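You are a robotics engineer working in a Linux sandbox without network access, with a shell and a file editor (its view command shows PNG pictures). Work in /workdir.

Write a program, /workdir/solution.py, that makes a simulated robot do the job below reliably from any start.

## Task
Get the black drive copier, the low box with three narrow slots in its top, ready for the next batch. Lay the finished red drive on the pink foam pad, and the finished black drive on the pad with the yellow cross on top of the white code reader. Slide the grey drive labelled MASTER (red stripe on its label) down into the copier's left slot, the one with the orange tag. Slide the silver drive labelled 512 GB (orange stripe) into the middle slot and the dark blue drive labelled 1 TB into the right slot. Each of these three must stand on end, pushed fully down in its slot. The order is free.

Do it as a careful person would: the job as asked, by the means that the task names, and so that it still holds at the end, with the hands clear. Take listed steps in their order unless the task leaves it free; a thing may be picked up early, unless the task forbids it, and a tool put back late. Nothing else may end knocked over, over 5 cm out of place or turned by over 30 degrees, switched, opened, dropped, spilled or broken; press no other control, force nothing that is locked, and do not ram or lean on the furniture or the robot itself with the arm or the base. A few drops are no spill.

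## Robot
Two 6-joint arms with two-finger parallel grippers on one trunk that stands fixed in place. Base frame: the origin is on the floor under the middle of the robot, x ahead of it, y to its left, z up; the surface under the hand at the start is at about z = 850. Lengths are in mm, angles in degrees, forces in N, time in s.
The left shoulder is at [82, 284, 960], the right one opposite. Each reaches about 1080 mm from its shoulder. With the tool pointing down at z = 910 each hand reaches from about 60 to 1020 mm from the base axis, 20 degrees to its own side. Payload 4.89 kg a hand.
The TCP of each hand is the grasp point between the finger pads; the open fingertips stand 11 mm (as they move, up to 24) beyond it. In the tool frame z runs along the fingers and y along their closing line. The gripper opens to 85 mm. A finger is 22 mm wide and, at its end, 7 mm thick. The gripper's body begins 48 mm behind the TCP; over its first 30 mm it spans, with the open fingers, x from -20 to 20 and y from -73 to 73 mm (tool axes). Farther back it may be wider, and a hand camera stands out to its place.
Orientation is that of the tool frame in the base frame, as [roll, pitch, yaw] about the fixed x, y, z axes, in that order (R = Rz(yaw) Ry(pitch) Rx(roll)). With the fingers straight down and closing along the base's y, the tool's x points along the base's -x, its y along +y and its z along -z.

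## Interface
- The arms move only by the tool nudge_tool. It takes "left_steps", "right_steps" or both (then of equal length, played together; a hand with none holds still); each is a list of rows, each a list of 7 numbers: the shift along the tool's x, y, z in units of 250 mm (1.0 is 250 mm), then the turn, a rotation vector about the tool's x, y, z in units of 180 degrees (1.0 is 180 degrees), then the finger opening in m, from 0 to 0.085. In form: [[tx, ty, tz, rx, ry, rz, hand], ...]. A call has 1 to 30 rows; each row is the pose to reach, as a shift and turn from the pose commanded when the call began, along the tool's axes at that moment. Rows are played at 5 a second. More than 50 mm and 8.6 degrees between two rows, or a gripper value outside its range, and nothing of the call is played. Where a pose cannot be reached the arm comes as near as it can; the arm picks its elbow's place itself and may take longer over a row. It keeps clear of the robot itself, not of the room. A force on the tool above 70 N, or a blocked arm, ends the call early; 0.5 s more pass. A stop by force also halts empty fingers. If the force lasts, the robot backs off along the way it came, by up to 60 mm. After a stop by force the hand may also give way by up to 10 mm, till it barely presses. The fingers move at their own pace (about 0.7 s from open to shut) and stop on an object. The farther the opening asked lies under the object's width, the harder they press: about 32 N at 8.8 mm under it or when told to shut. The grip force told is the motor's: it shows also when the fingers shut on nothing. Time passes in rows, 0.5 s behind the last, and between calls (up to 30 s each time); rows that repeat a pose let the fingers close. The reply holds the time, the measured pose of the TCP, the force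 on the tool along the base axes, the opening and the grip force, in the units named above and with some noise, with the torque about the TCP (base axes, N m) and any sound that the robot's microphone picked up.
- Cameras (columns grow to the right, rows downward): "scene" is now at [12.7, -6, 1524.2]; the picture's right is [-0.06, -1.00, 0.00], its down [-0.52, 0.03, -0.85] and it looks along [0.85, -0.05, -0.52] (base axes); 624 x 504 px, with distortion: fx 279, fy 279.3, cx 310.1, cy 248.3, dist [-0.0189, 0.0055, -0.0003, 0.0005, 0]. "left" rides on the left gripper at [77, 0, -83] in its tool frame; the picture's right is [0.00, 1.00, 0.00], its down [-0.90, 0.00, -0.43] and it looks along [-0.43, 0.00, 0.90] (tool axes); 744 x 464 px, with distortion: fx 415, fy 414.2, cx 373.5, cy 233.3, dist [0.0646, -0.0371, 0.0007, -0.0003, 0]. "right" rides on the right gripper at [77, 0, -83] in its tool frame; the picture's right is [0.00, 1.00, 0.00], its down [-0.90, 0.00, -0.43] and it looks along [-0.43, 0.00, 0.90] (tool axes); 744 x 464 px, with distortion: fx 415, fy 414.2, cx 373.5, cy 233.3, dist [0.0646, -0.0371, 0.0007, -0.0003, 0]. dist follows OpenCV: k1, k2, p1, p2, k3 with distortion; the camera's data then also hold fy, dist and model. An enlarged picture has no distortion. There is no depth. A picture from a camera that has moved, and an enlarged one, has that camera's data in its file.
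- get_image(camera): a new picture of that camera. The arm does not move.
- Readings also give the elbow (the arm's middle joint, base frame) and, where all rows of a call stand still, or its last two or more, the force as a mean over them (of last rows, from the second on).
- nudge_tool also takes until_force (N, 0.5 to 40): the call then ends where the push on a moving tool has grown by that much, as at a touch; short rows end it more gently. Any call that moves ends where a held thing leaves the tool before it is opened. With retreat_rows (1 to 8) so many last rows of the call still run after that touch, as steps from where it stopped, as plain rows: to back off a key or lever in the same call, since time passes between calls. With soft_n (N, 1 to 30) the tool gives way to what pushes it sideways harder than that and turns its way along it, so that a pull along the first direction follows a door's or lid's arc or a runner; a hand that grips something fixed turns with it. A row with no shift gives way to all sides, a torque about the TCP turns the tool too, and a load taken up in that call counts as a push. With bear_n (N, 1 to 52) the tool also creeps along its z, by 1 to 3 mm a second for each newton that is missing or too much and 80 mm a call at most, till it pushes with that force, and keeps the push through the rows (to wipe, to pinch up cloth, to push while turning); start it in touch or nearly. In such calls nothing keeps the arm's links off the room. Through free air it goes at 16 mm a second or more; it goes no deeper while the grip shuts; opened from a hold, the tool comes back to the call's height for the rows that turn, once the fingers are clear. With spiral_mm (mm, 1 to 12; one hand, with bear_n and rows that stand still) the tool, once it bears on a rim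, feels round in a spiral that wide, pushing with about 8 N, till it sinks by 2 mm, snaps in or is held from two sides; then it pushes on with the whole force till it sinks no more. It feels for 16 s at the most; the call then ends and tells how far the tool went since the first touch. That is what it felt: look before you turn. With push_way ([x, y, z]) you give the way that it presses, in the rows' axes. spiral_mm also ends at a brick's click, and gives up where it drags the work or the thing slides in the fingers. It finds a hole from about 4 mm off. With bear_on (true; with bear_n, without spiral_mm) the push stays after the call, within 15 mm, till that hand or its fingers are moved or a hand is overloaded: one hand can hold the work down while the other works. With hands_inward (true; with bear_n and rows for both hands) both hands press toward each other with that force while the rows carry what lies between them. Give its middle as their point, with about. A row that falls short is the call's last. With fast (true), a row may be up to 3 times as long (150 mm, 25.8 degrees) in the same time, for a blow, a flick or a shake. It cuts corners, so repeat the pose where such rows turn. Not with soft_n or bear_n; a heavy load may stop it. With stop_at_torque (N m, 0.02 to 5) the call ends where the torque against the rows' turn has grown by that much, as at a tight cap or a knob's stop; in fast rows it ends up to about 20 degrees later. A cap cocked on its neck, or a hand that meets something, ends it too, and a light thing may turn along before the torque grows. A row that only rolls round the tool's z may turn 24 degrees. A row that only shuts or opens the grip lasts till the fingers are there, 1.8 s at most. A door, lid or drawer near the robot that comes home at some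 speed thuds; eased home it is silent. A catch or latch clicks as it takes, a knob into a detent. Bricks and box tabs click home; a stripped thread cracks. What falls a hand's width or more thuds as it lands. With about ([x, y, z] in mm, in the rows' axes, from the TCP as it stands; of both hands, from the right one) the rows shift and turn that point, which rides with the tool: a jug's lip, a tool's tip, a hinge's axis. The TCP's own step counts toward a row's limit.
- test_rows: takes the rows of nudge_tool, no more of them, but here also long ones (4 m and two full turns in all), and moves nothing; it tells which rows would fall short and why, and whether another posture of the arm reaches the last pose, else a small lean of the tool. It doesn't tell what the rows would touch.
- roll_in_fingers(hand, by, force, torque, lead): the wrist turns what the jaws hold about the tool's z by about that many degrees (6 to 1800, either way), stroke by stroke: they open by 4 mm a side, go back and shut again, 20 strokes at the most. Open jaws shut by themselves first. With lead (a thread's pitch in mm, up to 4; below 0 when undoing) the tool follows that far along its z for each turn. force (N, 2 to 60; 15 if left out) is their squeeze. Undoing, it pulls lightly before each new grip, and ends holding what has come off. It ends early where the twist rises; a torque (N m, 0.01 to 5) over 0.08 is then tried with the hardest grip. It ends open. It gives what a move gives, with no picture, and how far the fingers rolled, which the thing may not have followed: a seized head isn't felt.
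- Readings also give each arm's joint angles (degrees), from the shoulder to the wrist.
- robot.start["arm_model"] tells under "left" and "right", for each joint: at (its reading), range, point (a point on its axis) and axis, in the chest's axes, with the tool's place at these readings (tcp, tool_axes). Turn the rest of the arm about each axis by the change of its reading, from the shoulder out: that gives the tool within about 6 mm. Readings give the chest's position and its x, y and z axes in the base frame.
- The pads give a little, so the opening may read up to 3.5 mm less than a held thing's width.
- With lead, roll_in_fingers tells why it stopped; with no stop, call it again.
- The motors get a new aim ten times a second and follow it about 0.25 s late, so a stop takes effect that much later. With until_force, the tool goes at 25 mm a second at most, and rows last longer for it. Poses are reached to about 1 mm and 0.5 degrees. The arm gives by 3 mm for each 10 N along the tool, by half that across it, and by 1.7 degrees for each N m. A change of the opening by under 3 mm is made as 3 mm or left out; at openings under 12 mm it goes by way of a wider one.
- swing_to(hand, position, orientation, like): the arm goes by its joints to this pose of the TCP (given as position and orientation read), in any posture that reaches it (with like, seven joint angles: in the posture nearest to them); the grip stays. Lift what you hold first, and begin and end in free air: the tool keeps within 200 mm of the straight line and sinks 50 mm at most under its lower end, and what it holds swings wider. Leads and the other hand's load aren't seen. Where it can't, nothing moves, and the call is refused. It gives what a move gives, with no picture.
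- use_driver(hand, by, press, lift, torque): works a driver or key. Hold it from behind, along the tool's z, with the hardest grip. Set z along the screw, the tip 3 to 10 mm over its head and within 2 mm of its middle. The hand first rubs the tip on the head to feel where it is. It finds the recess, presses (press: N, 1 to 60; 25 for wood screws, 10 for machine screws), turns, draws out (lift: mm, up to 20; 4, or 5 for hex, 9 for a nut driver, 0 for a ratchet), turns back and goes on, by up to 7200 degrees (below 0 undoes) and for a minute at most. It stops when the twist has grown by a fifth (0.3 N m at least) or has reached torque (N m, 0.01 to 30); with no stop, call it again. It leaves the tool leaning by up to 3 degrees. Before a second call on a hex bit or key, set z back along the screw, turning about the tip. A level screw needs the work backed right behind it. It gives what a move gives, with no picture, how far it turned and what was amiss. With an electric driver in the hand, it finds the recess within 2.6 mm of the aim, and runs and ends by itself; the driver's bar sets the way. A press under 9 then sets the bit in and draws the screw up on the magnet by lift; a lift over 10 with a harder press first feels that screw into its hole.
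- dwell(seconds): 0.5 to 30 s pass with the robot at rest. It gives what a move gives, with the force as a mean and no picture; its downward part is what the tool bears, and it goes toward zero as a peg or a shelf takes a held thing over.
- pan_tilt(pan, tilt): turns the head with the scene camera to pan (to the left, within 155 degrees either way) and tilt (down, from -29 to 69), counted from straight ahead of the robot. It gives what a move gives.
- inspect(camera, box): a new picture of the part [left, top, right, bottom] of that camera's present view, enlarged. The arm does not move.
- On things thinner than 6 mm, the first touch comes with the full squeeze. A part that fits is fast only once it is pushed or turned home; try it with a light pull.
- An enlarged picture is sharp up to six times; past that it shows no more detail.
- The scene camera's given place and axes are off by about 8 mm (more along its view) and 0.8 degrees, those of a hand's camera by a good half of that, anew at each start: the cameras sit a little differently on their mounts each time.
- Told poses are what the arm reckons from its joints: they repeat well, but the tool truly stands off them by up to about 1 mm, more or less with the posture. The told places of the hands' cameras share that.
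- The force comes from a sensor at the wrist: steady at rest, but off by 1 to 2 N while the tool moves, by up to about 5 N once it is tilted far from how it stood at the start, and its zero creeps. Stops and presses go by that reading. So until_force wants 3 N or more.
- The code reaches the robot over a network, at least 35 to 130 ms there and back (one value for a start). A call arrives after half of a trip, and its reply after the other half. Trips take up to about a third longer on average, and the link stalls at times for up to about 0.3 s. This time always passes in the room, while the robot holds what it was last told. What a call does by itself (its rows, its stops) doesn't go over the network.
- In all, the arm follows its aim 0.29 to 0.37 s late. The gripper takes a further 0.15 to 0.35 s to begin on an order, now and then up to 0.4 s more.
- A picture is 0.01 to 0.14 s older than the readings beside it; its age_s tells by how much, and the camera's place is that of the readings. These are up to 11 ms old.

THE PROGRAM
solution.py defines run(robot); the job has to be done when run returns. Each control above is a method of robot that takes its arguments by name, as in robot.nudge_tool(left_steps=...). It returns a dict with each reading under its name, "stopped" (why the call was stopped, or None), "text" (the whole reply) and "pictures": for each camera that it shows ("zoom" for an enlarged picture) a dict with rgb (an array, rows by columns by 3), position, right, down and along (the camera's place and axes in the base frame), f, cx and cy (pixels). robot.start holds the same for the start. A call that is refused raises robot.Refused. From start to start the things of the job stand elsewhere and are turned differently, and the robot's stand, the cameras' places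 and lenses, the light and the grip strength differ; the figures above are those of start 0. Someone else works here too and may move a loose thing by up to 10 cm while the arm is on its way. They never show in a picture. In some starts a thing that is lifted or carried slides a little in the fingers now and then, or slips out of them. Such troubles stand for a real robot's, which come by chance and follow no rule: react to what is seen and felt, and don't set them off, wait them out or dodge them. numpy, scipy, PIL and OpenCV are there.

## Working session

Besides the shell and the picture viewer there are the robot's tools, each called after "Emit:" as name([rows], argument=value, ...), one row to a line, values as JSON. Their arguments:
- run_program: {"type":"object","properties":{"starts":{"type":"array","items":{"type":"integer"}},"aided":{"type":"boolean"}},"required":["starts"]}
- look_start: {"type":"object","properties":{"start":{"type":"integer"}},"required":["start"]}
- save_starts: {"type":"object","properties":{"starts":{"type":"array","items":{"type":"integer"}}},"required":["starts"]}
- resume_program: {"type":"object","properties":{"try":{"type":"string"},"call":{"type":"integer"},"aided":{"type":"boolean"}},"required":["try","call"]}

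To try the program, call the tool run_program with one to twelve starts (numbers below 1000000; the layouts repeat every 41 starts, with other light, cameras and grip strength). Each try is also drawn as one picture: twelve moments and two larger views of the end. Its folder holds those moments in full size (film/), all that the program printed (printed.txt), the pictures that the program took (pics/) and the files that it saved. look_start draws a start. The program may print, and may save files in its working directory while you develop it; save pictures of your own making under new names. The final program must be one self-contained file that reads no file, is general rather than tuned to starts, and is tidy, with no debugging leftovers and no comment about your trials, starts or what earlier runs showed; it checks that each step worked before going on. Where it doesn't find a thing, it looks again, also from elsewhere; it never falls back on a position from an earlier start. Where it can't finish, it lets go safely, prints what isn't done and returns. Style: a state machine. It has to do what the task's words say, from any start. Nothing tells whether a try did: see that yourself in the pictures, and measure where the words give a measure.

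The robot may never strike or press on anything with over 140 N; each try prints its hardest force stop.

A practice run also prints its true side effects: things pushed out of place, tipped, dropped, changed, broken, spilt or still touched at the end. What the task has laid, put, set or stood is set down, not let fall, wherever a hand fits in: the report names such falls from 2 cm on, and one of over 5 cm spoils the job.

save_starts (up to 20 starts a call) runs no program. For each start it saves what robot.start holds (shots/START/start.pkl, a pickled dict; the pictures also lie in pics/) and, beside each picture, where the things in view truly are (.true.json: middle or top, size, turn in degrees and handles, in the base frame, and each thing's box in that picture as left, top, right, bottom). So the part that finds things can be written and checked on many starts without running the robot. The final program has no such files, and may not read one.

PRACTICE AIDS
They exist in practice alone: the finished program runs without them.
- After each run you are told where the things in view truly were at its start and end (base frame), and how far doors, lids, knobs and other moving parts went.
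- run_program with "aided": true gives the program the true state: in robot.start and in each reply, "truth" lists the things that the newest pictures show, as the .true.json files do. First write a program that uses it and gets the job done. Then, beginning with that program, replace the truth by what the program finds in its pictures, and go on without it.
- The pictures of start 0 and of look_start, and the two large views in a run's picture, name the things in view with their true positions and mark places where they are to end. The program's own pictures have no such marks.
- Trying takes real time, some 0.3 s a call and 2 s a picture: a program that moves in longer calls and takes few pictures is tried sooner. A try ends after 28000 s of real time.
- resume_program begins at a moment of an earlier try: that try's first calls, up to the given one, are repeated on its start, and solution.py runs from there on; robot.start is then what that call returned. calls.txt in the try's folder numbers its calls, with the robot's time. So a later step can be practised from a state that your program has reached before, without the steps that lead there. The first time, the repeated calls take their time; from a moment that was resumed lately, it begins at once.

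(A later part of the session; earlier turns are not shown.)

```bash
cd /workdir && cat src/c_arm.py
```

```text
# ---------------------------------------------------------------- arms

class Setback(Exception):
    """A step did not work out."""


# Keep-out boxes (x0, x1, y0, y1, z0, z1) about the middle slot's mouth and the yellow cross.
AROUND_COPIER = {
    "bench": (-540, 400, -700, 1200, -130, -80), "copier": (-92, 82, -182, 182, -80, 0),
    "controls": (-114, -90, -160, 52, -60, -20), "monitor": (180, 270, -400, 140, -80, 400),
    "cabinet": (-5, 340, 222, 640, -80, 420), "cabinet handle": (-42, -5, 575, 615, 70, 300),
    "valve": (-30, -5, 235, 345, -55, 15), "dispenser": (-115, -55, 210, 270, -80, 10),
    "fan": (130, 330, -620, -400, -80, 230), "instruments": (-250, 340, 700, 1200, -80, 200)}
AROUND_READER = {
    "reader": (-76, 98, -106, 106, -62, 0), "button": (-84, -76, -45, -18, -40, -12),
    "post": (72, 98, -96, -68, 0, 245), "boom": (-5, 98, -96, 5, 205, 250),
    "scanner": (-28, 28, -28, 28, 170, 240)}

# Balls (x, y, z, radius) that cover the hand above its fingers, in the tool frame.
HAND = np.array([(0, 52, -42, 21), (0, -52, -42, 21), (0, 50, -75, 23), (0, -50, -75, 23),
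                 (0, 18, -68, 24), (0, -18, -68, 24), (0, 0, -95, 32), (-43, 0, -103, 24),
                 (81, 0, -103, 21), (52, 0, -118, 12), (0, 0, -130, 44), (0, 0, -165, 42),
                 (0, 0, -200, 42), (0, 0, -240, 44), (0, 0, -265, 42)], float)
FINGER_WIDTH, FINGER_THICKNESS = 22.0, 7.0
WIDE_OPEN, RELEASE, SQUEEZE, SHUT = 85.0, 80.0, 58.0, 0.0
MOST_ROWS = 30
CAMERA_AT, LINE_OF_SIGHT = np.array([77.0, 0, -83]), np.array([-0.276, 0, 0.961])


def fingertip(opening):
    """How far the fingertips stand beyond the TCP."""
    return np.interp(opening, (SHUT, 40, 70, WIDE_OPEN), (23.7, 22.2, 16, 11))


def hand_at(heading, lean):
    """Fingers down with the camera toward `heading`; `lean` points them toward that side."""
    return turn("ZYX", [heading, -lean, 180])


def finger_marks(opening, margin):
    """Points over the ends of both fingers, in the tool frame."""
    xs = np.linspace(-1, 1, 5) * (FINGER_WIDTH / 2 + margin)
    ys = opening / 2 + np.linspace(0, FINGER_THICKNESS + margin, 4)
    return np.array(list(itertools.product(xs, np.r_[ys, -ys], [fingertip(opening)])))


def boxes_about(pose, boxes):
    limits = np.reshape(list(boxes.values()), (-1, 3, 2))
    return [(pose @ shift(*box.mean(axis=1)), box[:, 1] - box[:, 0]) for box in limits]


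class Room:
    """Obstacles, given as the poses and sizes of boxes."""

    def __init__(self, boxes):
        self.frames = inverse(np.array([pose for pose, _ in boxes]))
        self.halves = np.array([size for _, size in boxes])[:, None] / 2

    def clearance(self, points, radii=0.0):
        local = points @ self.frames[:, :3, :3].transpose(0, 2, 1) + self.frames[:, None, :3, 3]
        beyond = np.abs(local) - self.halves
        distance = norm(np.maximum(beyond, 0), axis=2) + np.minimum(beyond.max(axis=2), 0)
        return np.min(distance - radii)


class Arm:
    """One arm: what it can reach, the room that it takes up, and its moves."""

    def __init__(self, robot, hand):
        self.robot, self.hand, self.reply = robot, hand, robot.start
        self.opening = WIDE_OPEN
        self.mount = None
        model = robot.start["arm_model"][hand]
        points, lateral = np.array(model["point"]), np.array(model["axis"][1])
        flat = points - np.outer(points @ lateral, lateral)
        self.base = robot.start["chest position"] + points[0] @ robot.start["chest axes"]
        self.offset = (points[5] - points[0]) @ lateral
        self.upper, self.fore = norm(flat[3] - flat[1]), norm(flat[4] - flat[3])
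        self.neck = abs((points[6] - points[5]) @ model["axis"][5])
        self.length = abs((model["tcp"] - points[5]) @ model["axis"][6])
        self.rest = shift(380, 1.1 * self.base[1], BENCH_TOP + 350) @ hand_at(180, 0)

    @property
    def pose(self):
        return (shift(*self.reply[f"{self.hand}_position"])
                @ turn("xyz", self.reply[f"{self.hand}_orientation"]))

    @property
    def width(self):
        return self.reply[f"{self.hand}_grip_width"]

    @property
    def holds_drive(self):
        return self.opening == SQUEEZE and self.width > SQUEEZE + 2

    def bearing(self, tool):
        """The direction of the arm's plane, in radians."""
        x, y, _ = apply(tool, [0, 0, -self.length]) - self.base
        return np.arctan2(y, x) - np.arcsin(np.clip(self.offset / np.hypot(x, y), -1, 1))

    def clearance(self, tool, room):
        """How far hand and arm stay from the obstacles and from the limits of their reach."""
        bearing = self.bearing(tool)
        ahead = np.array([np.cos(bearing), np.sin(bearing), 0])
        lateral = np.array([-ahead[1], ahead[0], 0])
        neck = np.cross(tool[:3, 2], lateral)
        neck /= norm(neck)
        knuckle = apply(tool, [0, 0, -self.length]) - self.neck * neck
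        wrist = knuckle - self.offset * lateral
        reach = wrist - self.base
        span = norm(reach)
        along = (span ** 2 + self.upper ** 2 - self.fore ** 2) / (2 * span)
        rise = np.sqrt(max(self.upper ** 2 - along ** 2, 0))
        elbow = self.base + (along * reach + rise * np.cross(reach, lateral)) / span
        links = np.vstack([knuckle + np.outer([60, 20, -15], neck),
                           np.linspace(knuckle, wrist + 0.15 * (wrist - knuckle), 5),
                           np.linspace(wrist, elbow, 10)])
        twist_left = np.degrees(np.arccos(np.clip(tool[:3, 0] @ neck, -1, 1))) - 8
        return min(room.clearance(np.vstack([apply(tool, HAND[:, :3]), links]),
                                  np.r_[HAND[:, 3], np.full(len(links), 44.0)]),
                   1.5 * (self.upper + self.fore - 4 - span), reach @ ahead - 130, 2 * twist_left)

    def steps(self, begin, end, stride):
        """Poses that ease from one pose to another and keep the wrist off its end stop."""
        def coordinates(tool):
            heading, roll, pitch = Rotation.from_matrix(
                (tool @ FLIPPED)[:3, :3]).as_euler("ZXY", degrees=True)
            bearing = np.degrees(self.bearing(tool))
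            return np.r_[tool[:3, 3], bearing + (heading - bearing) % 360, roll, pitch]

        first = coordinates(begin)
        way = coordinates(end) - first
        count = int(max(norm(way[:3]) / stride, np.abs(way[3:]).sum() / 7.5)) + 1
        shares = np.r_[(np.arange(count) + 0.5) / count, 1.0]
        return [shift(*at[:3]) @ turn("ZXY", at[3:]) @ FLIPPED
                for at in first + np.outer(shares, way)]

    def play(self, poses, origin, **options):
        """Go through the poses from the one last commanded; return why it ended early, if so."""
        holding = self.holds_drive
        rows = [(to_vector(inverse(origin) @ pose) / np.repeat([250, 180], 3)).tolist()
                + [self.opening / 1000] for pose in poses]
        self.reply = self.robot.nudge_tool(**{f"{self.hand}_steps": rows}, **options)
        if holding and not self.holds_drive:
            raise Setback("the drive left the fingers")
        return self.reply["stopped"]

    def move(self, *waypoints, stride=20):
        legs = itertools.pairwise([self.pose, *waypoints])
        poses = [pose for leg in legs for pose in self.steps(*leg, stride)]
        for part in np.array_split(poses, (len(poses) - 1) // MOST_ROWS + 1):
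            stopped = self.play(part, self.pose)
            if stopped:
                raise Setback(stopped)

    def feel(self, target, force, stride=3):
        """Creep toward the target till something pushes back, and leave no push on it."""
        stride = max(stride, apart(self.pose, target)[0] / (MOST_ROWS - 2))
        touched = self.play(self.steps(self.pose, target, stride), self.pose, until_force=force)
        if not touched and not near(self.pose, target, 2, 2):
            self.play([self.pose], target)
        return bool(touched)

    def grip(self, opening):
        self.opening = opening
        self.play([self.pose], self.pose)

    def withdraw(self):
        """Go from the pose of the start back toward the trunk, then aside."""
        back = self.rest.copy()
        back[:2, 3] = back[0, 3] + 40, self.pose[1, 3]
        self.move(back, self.rest, stride=40)

    def back_off(self, room):
        """Draw the fingers away from what they were at."""
        along, upward = self.pose @ shift(z=-45), shift(z=40) @ self.pose
        is_free = self.clearance(along, room) > min(self.clearance(upward, room), 10)
        self.move(along if is_free else upward)

    def travel(self, target, room, load=None):
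        """Move by a clear route; `load` is a held drive's pose in the tool frame."""
        if load is None:
            tips = finger_marks(self.opening, 2)
        else:
            grid = itertools.product(np.linspace(-0.5, 0.5, 5), (-0.5, 0, 0.5), (-0.5, 0.5))
            tips = np.vstack([finger_marks(DRIVE[1], 2), apply(load, list(grid) * DRIVE)])

        def gap(tool):
            return min(self.clearance(tool, room), room.clearance(apply(tool, tips)))

        def ways_out(tool):
            back = -tool[:3, 2] * (120, 120, 0)
            home = (self.base - tool[:3, 3]) * (0.15, 0.15, 0)
            return [shift(*aside) @ shift(z=up) @ tool for aside in (np.zeros(3), back, home)
                    for up in (0, 35, 90, 160) if up or norm(aside) > 20]

        @functools.cache
        def is_clear(first, second):
            return all(gap(tool) > needed for tool in self.steps(nodes[first], nodes[second], 15))

        def length(route):
            return sum(norm(nodes[a][:3, 3] - nodes[b][:3, 3]) + 30
                       for a, b in itertools.pairwise(route))

        needed = min(gap(self.pose) - 2, gap(target) - 2, 12)
        hub = shift(480, self.base[1] / 4, BENCH_TOP + 200) @ hand_at(180, 0)
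        exits, entries = ways_out(self.pose), ways_out(target)
        nodes = [self.pose, target, hub, *exits, *entries]
        stops = [None, *range(3, 3 + len(exits))], [None, 2], [None, *range(-len(entries), 0)]
        routes = [[0, *filter(None, between), 1] for between in itertools.product(*stops)]
        for route in sorted(routes, key=length):
            if all(is_clear(*leg) for leg in itertools.pairwise(route)):
                return self.move(*(nodes[k] for k in route[1:]), stride=40 if load is None else 25)
        raise Setback("there is no clear way for the arm")

    def viewpoint(self, point, room, distance=190, heading=180, lean=15):
        """A clear pose from which the camera sees the point, as near as may be to the one asked."""
        options = itertools.product((0, -25, 25, -50, 50, -90, 90), (0, -15, -30, -45), (0, 60))
        for swing, tilt, farther in sorted(options, key=lambda option: np.abs(option).sum()):
            tool = (shift(*point) @ hand_at(heading + swing, max(lean + tilt, -45))
                    @ shift(*-(CAMERA_AT + (distance + farther) * LINE_OF_SIGHT)))
            if min(self.clearance(tool, room),
                   room.clearance(apply(tool, finger_marks(WIDE_OPEN, 0)))) > 30:
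                return tool
        raise Setback("the camera cannot be brought there")

    def fingertips_on(self, point, room, depth=0.0):
        """The most upright clear pose with the lowest edge of the shut fingers on the point."""
        for heading, lean in itertools.product((180, 135, 225, 90, 270), (0, -15, -30, -40)):
            edge = shift(-np.sign(lean) * FINGER_WIDTH / 2, 0, fingertip(SHUT))
            tool = shift(*point) @ hand_at(heading, lean) @ inverse(edge)
            if min(self.clearance(shift(z=up) @ tool, room) for up in (-depth, 20)) > 8:
                return tool
        raise Setback("the fingertips cannot be brought there")

    def look(self):
        picture = self.robot.get_image(camera=self.hand)["pictures"][self.hand]
        return View(picture, np.eye(4) if self.mount is None else self.mount)


def grasp_on_drive(heading, lean, along):
    """The tool in a lying drive's frame, the gripping fingers just above its underside."""
    drop = (fingertip(DRIVE[1]) * np.cos(np.radians(lean))
            + FINGER_WIDTH / 2 * abs(np.sin(np.radians(lean))))
    return turn("z", heading) @ shift(along, 0, drop + 0.4 - DRIVE[2] / 2) @ hand_at(0, lean)
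```

```bash
cd /workdir && sed -n 1,420p src/d_job.py
```

```text
# ---------------------------------------------------------------- the bench

SEAT = {name: shift(0, offset, DRIVE[0] / 2 - SLOT_DEPTH) @ UPRIGHT
        for name, offset in SLOT_OFFSET.items()}
LEFT_SLOT = shift(y=SLOT_OFFSET["master"])
HOME = {"red": "foam", "black": "reader", **dict.fromkeys(SEAT, "copier")}
ON_PAD = {"red": shift(0, 0, (FOAM[2] + DRIVE[2]) / 2), "black": shift(-5, 0, DRIVE[2] / 2)}
PAD_LIMITS = {"red": (62, 45), "black": (58, 74)}
TOPS = BENCH_TOP, COPIER_TOP, READER_TOP


class Bench(dict):
    """The poses of the things, by name, as they were last seen."""

    def room(self, *without):
        boxes = boxes_about(self["copier"], AROUND_COPIER)
        boxes += boxes_about(self["reader"], AROUND_READER)
        sizes = {"foam": FOAM, **dict.fromkeys(DRIVES, DRIVE)}
        return Room(boxes + [(pose, sizes[name]) for name, pose in self.items()
                             if name in sizes and name not in without])

    def depth(self, name):
        """How deep a drive stands in its own slot; 0 if it is elsewhere."""
        if name not in SEAT:
            return 0.0
        pose = inverse(self["copier"] @ shift(y=SLOT_OFFSET[name])) @ self[name]
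        is_over = abs(pose[0, 3]) < 12 and abs(pose[1, 3]) < 10 and pose[2, 0] < -0.985
        return max(DRIVE[0] / 2 - pose[2, 3], 0.0) if is_over else 0.0

    def is_done(self, name):
        if name not in self or HOME[name] not in self:
            return False
        if name in SEAT:
            return self.depth(name) > SLOT_DEPTH - 2.5
        pose = inverse(self[HOME[name]] @ ON_PAD[name]) @ self[name]
        return (np.all(np.abs(corners(pose, DRIVE)[:, :2]) < PAD_LIMITS[name])
                and abs(pose[2, 3]) < 5 and tilt_of(pose) < 8)

    def is_blocked(self, name):
        """Whether another drive covers this one's slot."""
        if name not in SEAT:
            return False
        above = [(0, SLOT_OFFSET[name] + y, DRIVE[2] / 2) for y in (-35, 0, 35)]
        return self.room(name).clearance(apply(self["copier"], above)) < 0

    def note(self, view, name, seen):
        """Take a sighting's pose, levelled if the drive is seen to lie on a hard top."""
        self[name] = seen.pose
        for top in TOPS:
            level = levelled(seen.pose, top + DRIVE[2] / 2)
            if near(seen.pose, level, min(1 + 8 * view.pixel_size(level), 8), 3.5):
                level[:3, 3] = view.on_level(view.project([seen.pose[:3, 3]]), level[2, 3])[0]
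                self[name] = refine(view, seen.pattern, level, LEVEL).pose

    def locate(self, view, name, reach=130):
        """Look for a drive near its last pose and note where it is now."""
        last = self[name]
        if self.depth(name) > 10:
            seen = find_label(view, name, last, 40, 10, patterns=LABEL_IN_SLOT)
        elif tilt_of(last) > 120:
            pose = find_back(view, name, last[:3, 3], reach)
            self[name] = last if pose is None else pose
            return pose is not None
        else:
            seen = find_label(view, name, last, reach)
        if seen:
            self.note(view, name, seen)
        return bool(seen)

    def pick_out(self, view, name, point, reach):
        """Look for a drive that may lie, lean or stand any way, and note where it is."""
        if name in SEAT:
            self[name] = self["copier"] @ SEAT[name]
            if self.locate(view, name) and self.depth(name):
                return True
            del self[name]
        seen = find_tilted_label(view, name, point, reach)
        if seen:
            self.note(view, name, seen)
            return True
        for top in TOPS:
            below = view.on_level(view.project([point]), top + DRIVE[2] / 2)[0]
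            pose = find_back(view, name, below, reach)
            if pose is not None and abs(self.room(name).clearance(pose[None, :3, 3]) - 5) < 3:
                self[name] = pose
                return True
        self.pop(name, None)
        return False

    def free_places(self, name, attitude):
        """Places on the bare front of the bench, in the copier's frame, with their cost."""
        height = BENCH_TOP - COPIER_TOP + corners(attitude, DRIVE)[:, 2].max()
        others = [pose[:2, 3] for other, pose in self.items() if other != name]
        places = []
        for x, y in itertools.product((-330, -370, -410), range(-200, 241, 40)):
            spot = apply(self["copier"], [x, y, 0])[:2]
            if norm(others - spot, axis=1).min() > 135:
                places.append((shift(x, y, height) @ attitude, norm(self[name][:2, 3] - spot) / 30))
        return places


# ---------------------------------------------------------------- planning

class State(Enum):
    SURVEY = auto()
    CHOOSE = auto()
    EXAMINE = auto()
    GRASP = auto()
    LAY = auto()
    INSERT = auto()
    PRESS = auto()
    DRAG = auto()
    RECOVER = auto()
    LET_GO = auto()
    SEARCH = auto()
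    CHECK = auto()
    END = auto()


@dataclass
class Plan:
    """How to take a drive (`grasp`, in its frame) and where it goes (`place`, in the anchor's)."""
    arm: Arm
    grasp: np.ndarray
    opening: float
    anchor: str
    place: np.ndarray
    then: State


def grasps(headings, leans, alongs, side=np.eye(4)):
    """Grasps across a drive's width, each with its cost: upright and central is best."""
    return [(side @ grasp_on_drive(heading, lean, along), (abs(lean) + abs(along)) / 4)
            for heading, lean, along in itertools.product(headings, leans, alongs)]


class Planner:
    """Chooses the arm, the grasp and the next place for one drive."""

    def __init__(self, bench, name, view, arms, failed):
        self.bench, self.name, self.view, self.arms, self.failed = bench, name, view, arms, failed
        self.pose, self.room = bench[name], bench.room(name)

    def plan(self):
        """Straight to the goal if the drive lies well for that, else to a better place first."""
        side, attitude, direct = np.eye(4), turn("z", 180), None
        if tilt_of(self.pose) > 120:
            side = attitude = FLIPPED
            direct = self.best(grasps([180], [-45], [20], side), "copier",
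                               self.bench.free_places(self.name, UPRIGHT), State.LAY)
        elif self.name in FINISHED:
            angles = (0, 180) if self.name == "red" else (90, 270, 100, 280, 110, 290, 0, 180)
            places = [(ON_PAD[self.name] @ turn("z", angle), rank // 2)
                      for rank, angle in enumerate(angles)]
            direct = self.best(grasps((0, 180), (20, 0, -20, -30, -35, -40, -45),
                                      (0, 10, 20, -10, -20)), HOME[self.name], places, State.LAY)
        elif self.pose[1, 1] < -np.cos(np.radians(50)):
            direct = self.best(grasps([0], [45], [-20]), "copier", [(SEAT[self.name], 0)],
                               State.INSERT)
        return direct or self.best(
            grasps((0, 180), (0, 20, -20, 45, -45), (0, 15, -15, 30, -30, 42, -42), side),
            "copier", self.bench.free_places(self.name, attitude), State.LAY)

    def finger_room(self, centred):
        """Cost, grasp and opening with which the fingers come down most freely, or None."""
        on_mat = corners(self.pose, DRIVE)[:, 2].max() < BENCH_TOP + DRIVE[2] + 3
        options = []
        for opening, aside, cost in ((81, 0, 0), (76, 0, 3), (77, 1.5, 5), (77, -1.5, 5)):
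            grasp = centred @ shift(y=aside)
            marks = apply(self.pose @ grasp, finger_marks(opening, 1.5))
            if self.room.clearance(marks) > 0:
                marks[:, 2] = BENCH_TOP
                covered = 1 - mat_share(self.view, marks) if on_mat else 0
                options.append((cost + 40 * covered, grasp, opening))
        return min(options, key=lambda option: option[0], default=None)

    def best(self, choices, anchor, places, then):
        best, most = None, -np.inf
        for centred, awkwardness in choices:
            tool = self.pose @ centred
            fingers = self.finger_room(centred) if tilt_of(tool) > 122 else None
            if fingers is None:
                continue
            tightness, grasp, opening = fingers
            failures = sum(near(tool, other, 8, 10) for other in self.failed)
            for rank, arm in enumerate(self.arms):
                space = min(arm.clearance(shift(z=up) @ tool, self.room) for up in (0, 35))
                merit = min(space, 20) - awkwardness - tightness - 30 * failures - 40 * rank
                for place, cost in places:
                    if space < 5 or merit - cost + 20 <= most:
                        continue
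                    there = self.bench[anchor] @ place @ grasp
                    spare = min(arm.clearance(shift(z=up) @ there, self.room) for up in (0, 15))
                    if spare > 5 and merit - cost + min(spare, 20) > most:
                        most = merit - cost + min(spare, 20)
                        best = Plan(arm, grasp, opening, anchor, place, then)
        return best


# ---------------------------------------------------------------- the job

GAZES = (0, 44), (20, 40), (-20, 40)
WORK_AREA = (680, 0, BENCH_TOP), (440, 1000, 0)    # middle and size of what the arms can reach
TRIES_PER_DRIVE = 14
MOST_SETBACKS = 30


class Job:
    """The state machine. Each state is a method that returns the next state."""

    def __init__(self, robot):
        self.robot = robot
        self.head = Head(robot)
        self.arms = [Arm(robot, "left"), Arm(robot, "right")]
        self.bench = Bench()
        self.tries = dict.fromkeys(DRIVES, 0)
        self.failed_grasps = []
        self.name = None    # the drive being dealt with
        self.plan = None
        self.load = None    # its pose in the tool frame, from the grip to the release

    def run(self):
        handlers = {State.SURVEY: self.survey, State.CHOOSE: self.choose,
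                    State.EXAMINE: self.examine, State.GRASP: self.grasp, State.LAY: self.lay,
                    State.INSERT: self.insert, State.PRESS: self.press, State.DRAG: self.drag,
                    State.RECOVER: self.recover, State.LET_GO: self.let_go,
                    State.SEARCH: self.search, State.CHECK: self.check}
        state, setbacks = State.SURVEY, 0
        while state is not State.END:
            try:
                state = handlers[state]()
            except (Setback, self.robot.Refused) as setback:
                print(f"{state.name} ({self.name or 'bench'}): {setback}")
                setbacks += 1
                if setbacks >= MOST_SETBACKS:
                    self.tries = dict.fromkeys(DRIVES, TRIES_PER_DRIVE)
                is_hopeless = state is State.SURVEY or setbacks > MOST_SETBACKS + 3
                state = State.END if is_hopeless else State.RECOVER
        undone = [name for name in DRIVES if not self.bench.is_done(name)]
        print(f"Not in place: {', '.join(undone)}" if undone else "All five drives are in place.")

    # -- steps that several states share

    def pending(self):
        return [name for name in DRIVES if self.tries[name] < TRIES_PER_DRIVE
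                and not self.bench.is_done(name) and not self.bench.is_blocked(name)]

    def park(self):
        self.arm.opening = WIDE_OPEN
        if not near(self.arm.pose, self.arm.rest, 10, 5):
            self.arm.travel(self.arm.rest, self.bench.room())

    def use(self, arm):
        if arm is not self.arm:
            self.park()
            self.arm = arm
        if arm.mount is None:
            self.calibrate(self.bench[self.name][:3, 3])

    def look_at(self, point, **how):
        room = self.bench.room()
        tool = self.arm.viewpoint(point, room, **how)
        self.arm.opening = WIDE_OPEN
        self.arm.travel(tool, room)
        return self.arm.look()

    def look_at_drive(self):
        pose = self.bench[self.name]
        if 25 < tilt_of(pose) < 120:
            return self.look_at(pose[:3, 3], lean=15 - tilt_of(pose) / 2,
                                heading=np.degrees(np.arctan2(pose[1, 2], pose[0, 2])))
        return self.look_at(pose[:3, 3])

    def calibrate(self, point):
        """Learn how the hand's camera sits on its mount by seeing things from several sides."""
        top = apply(self.bench["copier"], [-20, 30, 0])
        seen = []
        for at, distance, heading, lean in ((point, 270, 135, 10), (point, 270, 230, 10),
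                                            (point, 170, 180, 15), (top, 260, 200, -15),
                                            (top, 200, 160, -25)):
            view = self.look_at(at, distance=distance, heading=heading, lean=lean)
            found = [(name, find_label(view, name, self.bench[name], 60, 10))
                     for name in DRIVES if name in self.bench]
            found.append(("tag", find(view, TAGGED_SLOT, self.bench["copier"] @ LEFT_SLOT,
                                      60, 10, LOOSE)))
            seen += [(name, one) for name, one in found if one]
        places = {name: one.pose for name, one in seen}
        seen = [(name, one) for name, one in seen if near(one.pose, places[name], 20, 6)]
        if len(seen) < len(places) + 2:
            raise Setback("too little was seen to calibrate the camera")
        self.arm.mount, places = adjust((5, 5, 6, 0.6, 0.6, 0.6), seen, places, LOOSE)
        return places

    def find_landmark(self, wide, pattern, height):
        """A close view from the head, and the sighting in it, of a mark on a level top."""
        middle = shift(*WORK_AREA[0][:2], height)
        for _, guess in matches(wide, pattern, middle, 560, range(-20, 21, 10), 2)[:3]:
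            view = self.head.look(guess[:3, 3], (220, 300, 0))
            seen = find(view, pattern, guess, 30, 10, LOOSE)
            if seen:
                return view, seen
        return None, None

    def locate_in_hand(self, view):
        """Measure how the drive sits in the fingers; it may have slid or swung about them."""
        pivot = shift(z=fingertip(DRIVE[1]))
        for swing in (0, 12, -12, 25, -25):
            guess = self.arm.pose @ pivot @ turn("y", swing) @ inverse(pivot) @ self.load
            seen = find(view, LABEL[self.name], guess, 30, 10, LOOSE)
            if seen and seen.support > 0.65:
                self.load = inverse(self.arm.pose) @ seen.pose
                return True
        return False

    def tool_for(self, drive, up=0.0):
        return shift(z=up) @ drive @ inverse(self.load)

    def carry(self, drive, up):
        self.arm.travel(self.tool_for(drive, up), self.bench.room(self.name), self.load)

    def lift(self):
        """Raise the held drive off what it rests on, or out of a slot."""
        sunk = -self.bench.room(self.name).clearance(corners(self.arm.pose @ self.load, DRIVE))
        self.arm.move(shift(z=18 + max(sunk, -17)) @ self.arm.pose, stride=8)
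        self.locate_in_hand(self.arm.look())

    def release(self):
        """Let go of the drive; return whether it is then seen where it was put."""
        self.bench[self.name], self.load = self.arm.pose @ self.load, None
        self.arm.grip(RELEASE)
        self.arm.back_off(self.bench.room(self.name))
        return (self.bench.locate(self.arm.look(), self.name, 40)
                or self.bench.locate(self.look_at_drive(), self.name, 40))

    def track_foam(self):
        """Look at the foam pad past the held drive till it is seen where it was expected."""
        for aside, up in ((75, 50), (-75, 60), (110, 130), (75, 50)):
            last = self.bench["foam"]
            self.carry(last @ shift(y=aside) @ self.plan.place, up)
            view = self.arm.look()
            self.locate_in_hand(view)
            found = find_foam(view, last)
            if found is not None:
                self.bench["foam"] = found
                if near(last, found, 8, 6):
                    return
        del self.bench["foam"]
        raise Setback("the foam pad is not where it was")

    def line_up(self, slot):
        """Hang the drive over its slot by sight; return the slot's pose as seen from there."""
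        for _ in range(4):
            view = self.arm.look()
            if not self.locate_in_hand(view):
                raise Setback("the drive is not seen in the fingers")
            seen = find(view, SLOT, slot, 8, 0)
            if seen:
                slot = levelled(seen.pose, seen.pose[2, 3])
            above = self.tool_for(slot @ UPRIGHT, DRIVE[0] / 2 + 14)
            if near(self.arm.pose, above, 4, 2):
                break
            self.arm.move(above)
        return slot

    def touch(self, point, depth=0.0):
        """Set the shut fingers down on a point of the drive."""
        tool = self.arm.fingertips_on(point, self.bench.room(self.name), depth)
        self.arm.opening = SHUT
        self.arm.travel(shift(z=20) @ tool, self.bench.room())
        if not self.arm.feel(shift(z=-12) @ tool, 5):
            raise Setback("the fingertips missed the drive")

    def search_views(self, hint):
        """Yield a view, and the point and reach to search in it, from one side after another."""
        tiles = apply(self.bench["copier"], [(u, v, -50) for u in (-280, 0)
                                             for v in (80, -200, 360, -480)])
        self.park()
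        for point in [hint, *tiles]:
            yield self.head.look(point, (380, 440, 60)), point, 190
        for point in [hint, *tiles[[0, 1, 4, 5]]]:
            for heading in (180, 100, 260):
                try:
                    self.arm.viewpoint(point, self.bench.room(), 330, heading, 0)
                except Setback:
                    continue
                yield self.look_at(point, distance=330, heading=heading, lean=0), point, 190

    # -- states

    def survey(self):
        """Clear the head's view, find the things, and calibrate the cameras on them."""
        for arm in self.arms:
            arm.withdraw()
        for gaze in GAZES:
            self.head.turn_to(*gaze)
            wide = self.head.look(*WORK_AREA)
            _, tag = self.find_landmark(wide, TAGGED_SLOT, COPIER_TOP)
            reader_view, cross = self.find_landmark(wide, CROSS, READER_TOP)
            if tag and cross:
                break
        else:
            raise Setback("the copier or the reader was not found")
        bench = self.bench
        bench["copier"] = levelled(tag.pose, COPIER_TOP) @ inverse(LEFT_SLOT)
        bench["reader"] = levelled(cross.pose, READER_TOP)
        middle = apply(bench["copier"], [-150, 90, -50])
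        view = self.head.look(middle, (380, 560, 0))
        seen = {"tag": tag}
        for name in DRIVES:
            top = COPIER_TOP if name in FINISHED else BENCH_TOP
            one = find_label(view, name, shift(*middle[:2], top + DRIVE[2] / 2), 320)
            if one:
                seen[name], bench[name] = one, one.pose
        loose = [bench[name][:3, 3] for name in SEAT if name in bench]
        places = self.calibrate(np.mean(loose or [middle], axis=0))
        self.head.mount, _ = adjust((10, 10, 14, 1, 1, 1),
                                    [item for item in seen.items() if item[0] in places], places)
        for name, one in seen.items():
            places.setdefault(name, one.told @ self.head.mount @ inverse(one.told) @ one.pose)
```

```bash
cd /workdir && sed -n '421,$p' src/d_job.py; cat dev/tail.py; cat dev/build.sh
```

```text
        bench["copier"] = levelled(places.pop("tag"), COPIER_TOP) @ inverse(LEFT_SLOT)
        bench.update(places)
        spot = reader_view.project([cross.pose[:3, 3]])
        for earlier in (view, reader_view):
            earlier.pose = earlier.told @ self.head.mount
        bench["reader"] = (shift(*reader_view.on_level(spot, READER_TOP)[0])
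                           @ turn("z", yaw_of(cross.pose)))
        foam = find_foam(view)
        if foam is not None:
            bench["foam"] = foam
        return State.CHOOSE

    def choose(self):
        """Take up the first drive that is not yet in place."""
        if not self.pending():
            return State.CHECK
        self.name = self.pending()[0]
        self.tries[self.name] += 1
        is_known = self.name in self.bench and HOME[self.name] in self.bench
        return State.EXAMINE if is_known else State.SEARCH

    def examine(self):
        """Look at the drive from close by and decide what to do with it."""
        bench, name, before = self.bench, self.name, self.bench[self.name]
        view = self.look_at_drive()
        if not bench.locate(view, name) and not bench.pick_out(view, name, before[:3, 3], 60):
            bench[name] = before
            return State.SEARCH
        for other in self.pending():
            if other != name and other in bench and view.shows(corners(bench[other], DRIVE)).all():
                bench.locate(view, other)
        if bench.is_done(name) or apart(before, bench[name])[0] > 40:
            return State.CHOOSE
        if bench.depth(name) > 3:
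            return State.PRESS
        self.plan = Planner(bench, name, view, self.arms, self.failed_grasps).plan()
        return State.GRASP if self.plan else State.DRAG

    def grasp(self):
        """See that the drive is still there, grip it and lift it."""
        bench, name, plan = self.bench, self.name, self.plan
        self.use(plan.arm)
        arm, planned = self.arm, bench[name]
        arm.opening = plan.opening
        arm.travel(shift(z=35) @ planned @ plan.grasp, bench.room())
        if tilt_of(planned) < 120 and not (bench.locate(arm.look(), name)
                                           and near(planned, bench[name], 6, 6)):
            self.failed_grasps.append(planned @ plan.grasp)
            return State.CHOOSE
        tool = bench[name] @ plan.grasp
        arm.move(shift(z=28) @ tool)
        arm.feel(tool, 6, stride=5)
        if arm.pose[2, 3] < tool[2, 3] + 2.5:
            arm.grip(SQUEEZE)
        if not arm.holds_drive or abs(arm.width - DRIVE[1]) > 4:
            self.failed_grasps.append(tool)
            arm.grip(plan.opening)
            raise Setback("the fingers did not get the drive")
        self.load = inverse(arm.pose) @ bench[name]
        self.load[1, 3] = 0
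        self.lift()
        return plan.then

    def lay(self):
        """Lower the drive onto its place till it touches, and let go."""
        arm, plan = self.arm, self.plan
        if plan.anchor == "foam":
            self.track_foam()
        goal = self.bench[plan.anchor] @ plan.place
        self.carry(goal, 18)
        if self.locate_in_hand(arm.look()):
            arm.move(self.tool_for(goal, 8))
        touched = arm.feel(self.tool_for(goal, -10), 5)
        if not touched or abs((arm.pose @ self.load)[2, 3] - goal[2, 3]) > 10:
            raise Setback("the drive did not come to rest where it should")
        return State.CHOOSE if self.release() else State.SEARCH

    def insert(self):
        """Find the slot's mouth with the drive's end, then slide the drive down."""
        arm, name = self.arm, self.name
        slot = self.bench["copier"] @ shift(y=SLOT_OFFSET[name])
        self.carry(slot @ UPRIGHT, DRIVE[0] / 2 + 25)
        for offset in ((0, 0), (0, 0), (-1.5, 0), (1.5, 0), (0, 2), (0, -2)):
            slot = self.line_up(slot)
            mouth = slot @ shift(*offset, DRIVE[0] / 2) @ UPRIGHT
            arm.move(self.tool_for(mouth, 5))
            arm.feel(self.tool_for(mouth, -20), 12, stride=2)
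            if (arm.pose @ self.load)[2, 3] < mouth[2, 3] - 2:
                break
            arm.move(self.tool_for(mouth, 14))
        else:
            raise Setback("the drive does not enter its slot")
        arm.feel(self.tool_for(mouth, -SLOT_DEPTH - 15), 22)
        if not self.release():
            return State.SEARCH
        return State.PRESS if 3 < self.bench.depth(name) < SLOT_DEPTH - 1 else State.CHOOSE

    def press(self):
        """Push a drive that stands in its slot all the way down with the shut fingers."""
        arm, bench, name = self.arm, self.bench, self.name
        end = [-DRIVE[0] / 2, 0, 0]
        top, seated = apply(bench[name], end), apply(bench["copier"] @ SEAT[name], end)
        self.touch(top, top[2] - seated[2])
        down = shift(*(seated - top) * (0.5, 0.5, 1)) @ arm.pose
        for force in (25, 40):
            arm.feel(shift(z=-30) @ down, force)
            if arm.pose[2, 3] < down[2, 3] + 1:
                break
        arm.move(shift(z=25) @ arm.pose)
        return State.CHOOSE if bench.locate(self.look_at_drive(), name) else State.SEARCH

    def drag(self):
        """Draw a drive that leaves no room for a grip toward the open bench, by its top."""
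        arm, pose, room = self.arm, self.bench[self.name], self.bench.room(self.name)
        middle = pose[:3, 3]
        body = corners(pose, DRIVE * (1, 1, 0))
        for heading in (180, 140, 220, 90, 270, 0):
            way = (self.bench["copier"] @ turn("z", heading))[:3, 0] * 40
            is_clear = min(room.clearance(body + share * way) for share in (0.3, 0.6, 1)) > -2
            is_borne = room.clearance(middle[None] + 1.4 * way) < room.clearance(middle[None]) + 15
            if is_clear and is_borne:
                break
        else:
            raise Setback("there is no room to take or shift the drive")
        self.touch(middle + np.sign(pose[2, 2]) * pose[:3, 2] * DRIVE[2] / 2)
        bearing = shift(z=-4) @ arm.pose
        arm.move(bearing, shift(*way) @ bearing, stride=5)
        self.bench[self.name] = shift(*way) @ pose
        arm.move(shift(z=30) @ arm.pose)
        return State.CHOOSE

    def recover(self):
        """After a setback: take a held drive to the bench, or get the empty hand clear."""
        arm, bench, name = self.arm, self.bench, self.name
        room = bench.room(name)
        if self.load is None or not arm.holds_drive:
            is_lost = self.load is not None
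            if is_lost:
                bench[name], self.load = arm.pose @ self.load, None
            if arm.opening == SQUEEZE:
                arm.grip(WIDE_OPEN)
            if not near(arm.pose, arm.rest, 10, 5):
                arm.back_off(room)
            return State.SEARCH if is_lost else State.CHOOSE
        if self.plan.then is State.LAY and self.plan.anchor == "copier":
            return State.LET_GO
        self.lift()
        grasp = inverse(self.load)
        places = [option for heading in (180, 0)
                  for option in bench.free_places(name, turn("z", heading))]
        for place, _ in sorted(places, key=lambda option: option[1]):
            if arm.clearance(bench["copier"] @ place @ grasp, room) > 10:
                self.plan = Plan(arm, grasp, RELEASE, "copier", place, State.LAY)
                return State.LAY
        return State.LET_GO

    def let_go(self):
        """Lower the held drive till it rests on something, and open the fingers."""
        arm = self.arm
        height = corners(arm.pose @ self.load, DRIVE)[:, 2].min() - BENCH_TOP
        arm.feel(shift(z=-height - 15) @ arm.pose, 4)
        return State.CHOOSE if self.release() else State.SEARCH

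    def search(self):
        """Look for the drive, or its pad, near its last place and then all over the bench."""
        bench, name = self.bench, self.name
        hint = bench.get(name, bench["copier"])[:3, 3].copy()
        hint[2] = min(hint[2], COPIER_TOP - 20)
        for view, point, reach in self.search_views(hint):
            if HOME[name] not in bench:
                foam = find_foam(view)
                if foam is not None:
                    bench["foam"] = foam
                    return State.CHOOSE
            elif bench.pick_out(view, name, point, reach):
                spot = bench[name][:3, 3]
                is_parked = near(self.arm.pose, self.arm.rest, 10, 5)
                closer = self.head.look(spot, (180, 180, 60)) if is_parked else view
                if bench.pick_out(closer, name, spot, 30):
                    return State.CHOOSE
        self.tries[name] = TRIES_PER_DRIVE
        return State.CHOOSE

    def check(self):
        """With the hands clear, see that each drive is still where it was put."""
        bench = self.bench
        self.park()
        for name in filter(bench.is_done, DRIVES):
            measured = bench[name]
            view = self.head.look(measured[:3, 3], (240, 280, 60))
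            if not bench.locate(view, name):
                del bench[name]
            elif near(measured, bench[name], 10, 8):
                bench[name] = measured
            foam = find_foam(view, bench["foam"]) if name == "red" else None
            if foam is not None and not near(foam, bench["foam"], 10, 10):
                bench["foam"] = foam
        return State.CHOOSE if self.pending() else State.END


def run(robot):
    Job(robot).run()


# ======== development logging
import time as _t, sys as _sys
np.set_printoptions(precision=1, suppress=True, linewidth=200)
class _Proxy:
    def __init__(s, r):
        s._r = r; s.start = r.start; s.Refused = r.Refused; s.truth = []; s.n = 0; s.time = 0; s._keep(r.start)
    def _keep(s, r):
        t = r.get('truth')
        if t and r.get('pictures'): s.truth = t['things'] if isinstance(t, dict) else t
    def __getattr__(s, k):
        f = getattr(s._r, k)
        def g(**kw):
            r = f(**kw); s.n += 1; s._keep(r); s.time = r.get('time_s', s.time)
            if k == 'nudge_tool':
                h = 'left' if 'left_steps' in kw else 'right'
                extra = [l for l in r['text'].split('\n') if not l.startswith(('left', 'right', 'chest', 'head', 'time', 'stops so far'))]
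                print(f" #{s.n} t{s.time} {h[0]} n{len(kw[h+'_steps'])} {r[h+'_position']} {r[h+'_orientation']} F{r[h+'_contact_force']} g{r[h+'_grip_width']}/{r[h+'_grip_force']}", {a: b for a, b in kw.items() if 'steps' not in a} or '', ' | '.join(extra).replace('the force on the tool changed by as much as was asked; the commanded pose now lies on the row\'s line, as far along as the tool got', 'touch'))
            else: print(f" #{s.n} {k} {kw}")
            return r
        return g
def _err(pose, kind='solid-state drive'):
    T = [t for t in _P.truth if t['name'] == kind]
    if not T: return ''
    t = min(T, key=lambda t: norm(np.array(t.get('centre', t.get('top')))[:2] - pose[:2, 3]))
    c = np.array(t.get('centre', t.get('top')))
    return f"err {pose[:3,3]-c} tyaw {t.get('yaw')} ttilt {t.get('tilt')}"
def _fmt(p): return f"{p[:3,3]} yaw {yaw_of(p):.1f} tilt {np.degrees(np.arccos(np.clip(p[2,2],-1,1))):.1f}"
_fl, _f, _ff, _adj = find_label, find, find_foam, adjust
def find_label(view, name, *a, **k):
    s = _fl(view, name, *a, **k)
    print('    label', name, 'None' if s is None else f"{_fmt(s.pose)} like {s.likeness:.2f} sup {s.support:.2f} {_err(s.pose)}")
    return s
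def find(view, pattern, *a, **k):
    s = _f(view, pattern, *a, **k)
    n = {id(SLOT): 'slot', id(TAGGED_SLOT): 'tag', id(CROSS): 'cross'}.get(id(pattern), 'other')
    print('    find', n, 'None' if s is None else f"{_fmt(s.pose)} like {s.likeness:.2f} sup {s.support:.2f} {_err(s.pose, 'code reader pad' if n=='cross' else 'solid-state drive' if n=='other' else 'drive copier source slot')}")
    return s
def find_foam(*a, **k):
    p = _ff(*a, **k); print('    foam', None if p is None else _fmt(p) + ' ' + _err(p, 'antistatic foam pad')); return p
_fb = find_back
def find_back(*a, **k):
    p = _fb(*a, **k); print('    back', None if p is None else _fmt(p) + ' ' + _err(p)); return p
def adjust(*a):
    t = _t.time(); r = _adj(*a); print('    adjust', to_vector(r[0]).round(2).tolist(), 'secs', round(_t.time() - t, 1), {n: _err(p)[:22] for n, p in r[1].items() if n!='tag'}); return r
def _wrap(n):
    f = getattr(Job, n)
    def g(s, *a, **k):
        print('STATE:', n, s.name, 't', _P.time); t = _t.process_time()
        r = f(s, *a, **k)
        if n == 'examine' and r is State.GRASP: print('    plan', s.plan.arm.hand, to_vector(s.plan.grasp @ turn('x', 180)), s.plan.opening, s.plan.anchor, _fmt(s.plan.place), 'cpu', round(_t.process_time() - t, 1))
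        if n == 'survey': print('    bench', {k: _fmt(p) for k, p in s.bench.items()})
        return r
    setattr(Job, n, g)
for _n in [s.name.lower() for s in State if s is not State.END]: _wrap(_n)
_lih = Job.locate_in_hand
def _lih2(s, *a, **k):
    b = s.load.copy(); r = _lih(s, *a, **k); print('    inhand change', to_vector(inverse(b) @ s.load)); return r
Job.locate_in_hand = _lih2
def run(robot):
    global _P
    _P = _Proxy(robot)
    import io, contextlib, traceback
    with open('log.txt', 'w') as f, contextlib.redirect_stdout(f):
        try: Job(_P).run()
        except Exception: traceback.print_exc(file=f)
    print(''.join(l for l in open('log.txt') if not l.startswith((' #', '    ', 'STATE')))[-900:])
cd /workdir; cat src/a_geometry.py src/b_vision.py src/c_arm.py src/d_job.py > solution.py
for f in "$@"; do cat dev/$f.py >> solution.py; done
python3 -c "import solution" && wc -l solution.py
```

```bash
cd /workdir && cat dev/lib.py dev/st.py; sed -n 1,75p runs/014_start9/log.txt | cut -c1-220
```

```text
import sys,os,json,pickle,time,glob
exec(''.join(open('/workdir/src/'+f).read() for f in('a_geometry.py','b_vision.py','c_arm.py','d_job.py')))
np.set_printoptions(precision=2,suppress=True,linewidth=200)
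def load(f,mount=np.zeros(6)):
    f=f.replace('.png','')
    d=json.load(open(f+'.json')); d['rgb']=cv2.imread(f+'.png')[...,::-1]
    return View(d,from_vector(np.array(mount,float)))
import sys,re
for d in sys.argv[1:]:
    L=open(d+'/log.txt').read().split('\n'); out=[]; cur=None
    for l in L:
        if l.startswith('STATE:'):
            _,s,n,_,t=l.split()
            if s=='choose': continue
            if n!=cur: out.append(f'\n  {n}@{t}:'); cur=n
            out.append({'examine':'e','grasp':'g','lay':'L','insert':'I'}.get(s,s.upper()))
        elif l and not l.startswith(' '): out.append('<'+l[:70]+'>')
        elif 'inhand change' in l:
            v=[abs(float(x)) for x in re.findall(r'-?\d+\.\d*(?:e[-+]\d+)?',l)]
            if max(v)>3: out.append('~%.0fmm%.0f°'%(max(v[:3]),max(v[3:])))
        elif l.startswith('    plan right'): out.append('RIGHT')
    print(d,' '.join(out))
STATE: survey None t 0
 #1 t3.0 l n11 [379.6, 462.3, 1200.2] [-179.9, 0.1, -180.0] F[0.5, -0.5, 0.1] g85.1/0.1  
 #2 t6.7 r n15 [380.5, -461.5, 1199.5] [179.9, 0.1, 179.9] F[0.1, -0.2, 0.5] g85.1/0.1  
 #3 pan_tilt {'pan': 0, 'tilt': 44}
 #4 get_image {'camera': 'scene'}
 #5 inspect {'camera': 'scene', 'box': [126, 108, 495, 406]}
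 #6 inspect {'camera': 'scene', 'box': [185, 167, 289, 251]}
    find tag [801.2 236.8 924.6] yaw 4.7 tilt 0.7 like 0.81 sup 1.00 err [ 1.2 -5.2 34.6] tyaw -85.0 ttilt None
 #7 inspect {'camera': 'scene', 'box': [354, 192, 469, 285]}
    find cross [ 707.2 -313.3  879. ] yaw 4.1 tilt 1.7 like 0.85 sup 1.00 err [ 34.2 -16.3 -33. ] tyaw -85.0 ttilt None
 #8 inspect {'camera': 'scene', 'box': [128, 169, 339, 339]}
    label red [811.6 127.9 928.8] yaw -85.2 tilt 0.5 like 0.90 sup 1.00 err [ 2.6 -4.1 -6.2] tyaw -85.0 ttilt 0
    label black [820.4  17.9 928.8] yaw -85.3 tilt 0.7 like 0.94 sup 0.95 err [ 1.4 -5.1 -6.2] tyaw -85.0 ttilt 0
    label silver [552.5 238.5 848. ] yaw -167.6 tilt 0.1 like 0.91 sup 1.00 err [ 3.5 -1.5 -7. ] tyaw -167.0 ttilt 0
    label blue [619.6  93.9 848.9] yaw 5.2 tilt 0.4 like 0.94 sup 1.00 err [ 1.6 -3.1 -6.1] tyaw 6.0 ttilt 0
    label master [544.4 358.4 850.8] yaw 152.7 tilt 0.2 like 0.94 sup 0.90 err [ 2.4 -2.6 -4.2] tyaw 153.0 ttilt 0
 #9 t15.9 l n11 [595.1, 207.1, 1021.6] [-179.9, -10.3, 134.9] F[0.1, 0.2, -0.1] g85.1/0.0  
 #10 get_image {'camera': 'left'}
    label red None
    label black None
    label silver [549.7 235.1 857.6] yaw -167.4 tilt 1.6 like 0.89 sup 1.00 err [ 0.7 -4.9  2.6] tyaw -167.0 ttilt 0
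    label blue [618.3  91.4 857.4] yaw 5.5 tilt 0.2 like 0.96 sup 1.00 err [ 0.3 -5.6  2.4] tyaw 6.0 ttilt 0
    label master None
    find tag None
 #11 t19.8 l n14 [593.9, 255.7, 1022.8] [-179.9, -10.0, -129.7] F[0.5, 0.6, -0.1] g85.1/0.1  
 #12 get_image {'camera': 'left'}
    label red None
    label black None
    label silver [553.5 241.8 857.7] yaw -167.4 tilt 1.3 like 0.84 sup 1.00 err [4.5 1.8 2.7] tyaw -167.0 ttilt 0
    label blue None
    label master [547.1 361.8 858.7] yaw 152.7 tilt 0.6 like 0.84 sup 0.97 err [5.1 0.8 3.7] tyaw 153.0 ttilt 0
    find tag None
 #13 t22.8 l n9 [621.9, 229.8, 918.8] [179.9, -14.9, 179.7] F[0.4, 0.3, 0.5] g85.1/0.1  
 #14 get_image {'camera': 'left'}
    label red None
    label black None
    label silver [554.7 237.  855.4] yaw -166.0 tilt 18.0 like 0.78 sup 0.62 err [ 5.7 -3.   0.4] tyaw -167.0 ttilt 0
    label blue None
    label master None
    find tag None
 #15 t25.6 l n8 [752.5, 142.9, 1092.7] [179.9, 14.9, -159.9] F[0.4, 0.4, -0.9] g85.1/0.0  
 #16 get_image {'camera': 'left'}
    label red [813.1 130.7 938.8] yaw -85.1 tilt 0.4 like 0.94 sup 1.00 err [ 4.1 -1.3  3.8] tyaw -85.0 ttilt 0
    label black [822.3  21.  939.2] yaw -85.1 tilt 0.1 like 0.97 sup 1.00 err [ 3.3 -2.   4.2] tyaw -85.0 ttilt 0
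    label silver None
    label blue None
    label master None
    find tag [804.2 240.9 933. ] yaw 4.9 tilt 0.5 like 0.93 sup 1.00 err [ 4.2 -1.1 43. ] tyaw -85.0 ttilt None
 #17 t28.3 l n8 [762.8, 164.3, 1038.4] [-179.9, 25.1, 160.2] F[0.9, 0.8, -0.2] g85.1/0.1  
 #18 get_image {'camera': 'left'}
    label red [816.5 127.6 934.1] yaw -84.7 tilt 2.0 like 0.89 sup 0.92 err [ 7.5 -4.4 -0.9] tyaw -85.0 ttilt 0
    label black [823.9  12.8 936.4] yaw -83.8 tilt 1.6 like 0.89 sup 0.97 err [  4.9 -10.2   1.4] tyaw -85.0 ttilt 0
    label silver None
    label blue None
    label master None
    find tag [801.6 238.5 934.5] yaw 4.8 tilt 0.5 like 0.87 sup 1.00 err [ 1.6 -3.5 44.5] tyaw -85.0 ttilt None
    adjust [2.49, -3.44, -1.73, -0.12, 0.17, 0.01] secs 0.5 {'silver': 'err [2.4 0.1 1.6] tyaw', 'blue': 'err [ 0.5 -1.   3.3] t', 'master': 'err [0.4 0.3 5.2] tyaw', 'red': 'err [0.3 0.8 2.7] tyaw', 'black': 'err [-1.6 
    adjust [11.03, -12.31, -5.16, -0.36, -0.9, -0.31] secs 0.0 {'silver': 'err [2.4 0.1 1.6] tyaw', 'blue': 'err [ 0.5 -1.   3.3] t', 'master': 'err [0.4 0.3 5.2] tyaw', 'red': 'err [0.3 0.8 2.7] tyaw', 'black': 'err [-1
    foam [629.6  10.1 862.5] yaw 7.7 tilt 0.0 err [ 4.6  0.1 -0.5] tyaw None ttilt None
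    bench {'copier': '[809.2 133.  930. ] yaw 5.0 tilt 0.0', 'reader': '[ 682.5 -296.5  912. ] yaw 4.1 tilt 0.0', 'red': '[809.3 132.8 937.7] yaw -85.0 tilt 0.3', 'black': '[817.4  23.4 939.3] yaw -84.2 tilt 1.3', 'silve
STATE: choose None t 28.3
STATE: examine red t 28.3
 #19 t31.2 l n6 [807.1, 132.8, 1040.4] [-179.9, 15.0, 179.9] F[0.5, 0.8, -0.2] g85.1/0.1  
 #20 get_image {'camera': 'left'}
    label red [808.9 132.9 938.5] yaw -85.0 tilt 0.5 like 0.96 sup 1.00 err [-0.1  0.9  3.5] tyaw -85.0 ttilt 0
    plan left [ 0.   0.  11.6 -0.   0.   0. ] 81 foam [ 0.   0.  17.2] yaw 0.0 tilt 0.0 cpu 0.3
STATE: grasp red t 31.2
 #21 t35.7 l n16 [809.0, 132.6, 984.7] [179.9, 0.0, -85.2] F[0.8, 0.2, 0.3] g81.2/0.1  
 #22 get_image {'camera': 'left'}
    label red [808.8 132.5 938.5] yaw -85.1 tilt 0.7 like 0.95 sup 1.00 err [-0.2  0.5  3.5] tyaw -85.0 ttilt 0
 #23 t37.2 l n2 [809.0, 133.0, 977.6] [179.9, 0.5, -85.2] F[0.7, 0.4, 0.3] g81.2/0.1  
 #24 t39.4 l n7 [809.1, 132.3, 950.3] [-179.6, 0.4, -84.7] F[0.5, -0.4, 0.2] g81.2/0.0 {'until_force': 6} 
 #25 t40.8 l n1 [809.1, 132.4, 950.5] [-179.5, 0.4, -84.7] F[0.5, -0.1, 0.2] g70.0/32.4  
 #26 t42.1 l n3 [808.6, 132.4, 965.1] [-179.5, 0.4, -84.7] F[0.6, 0.4, -1.0] g70.0/32.8  
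 #27 get_image {'camera': 'left'}
```

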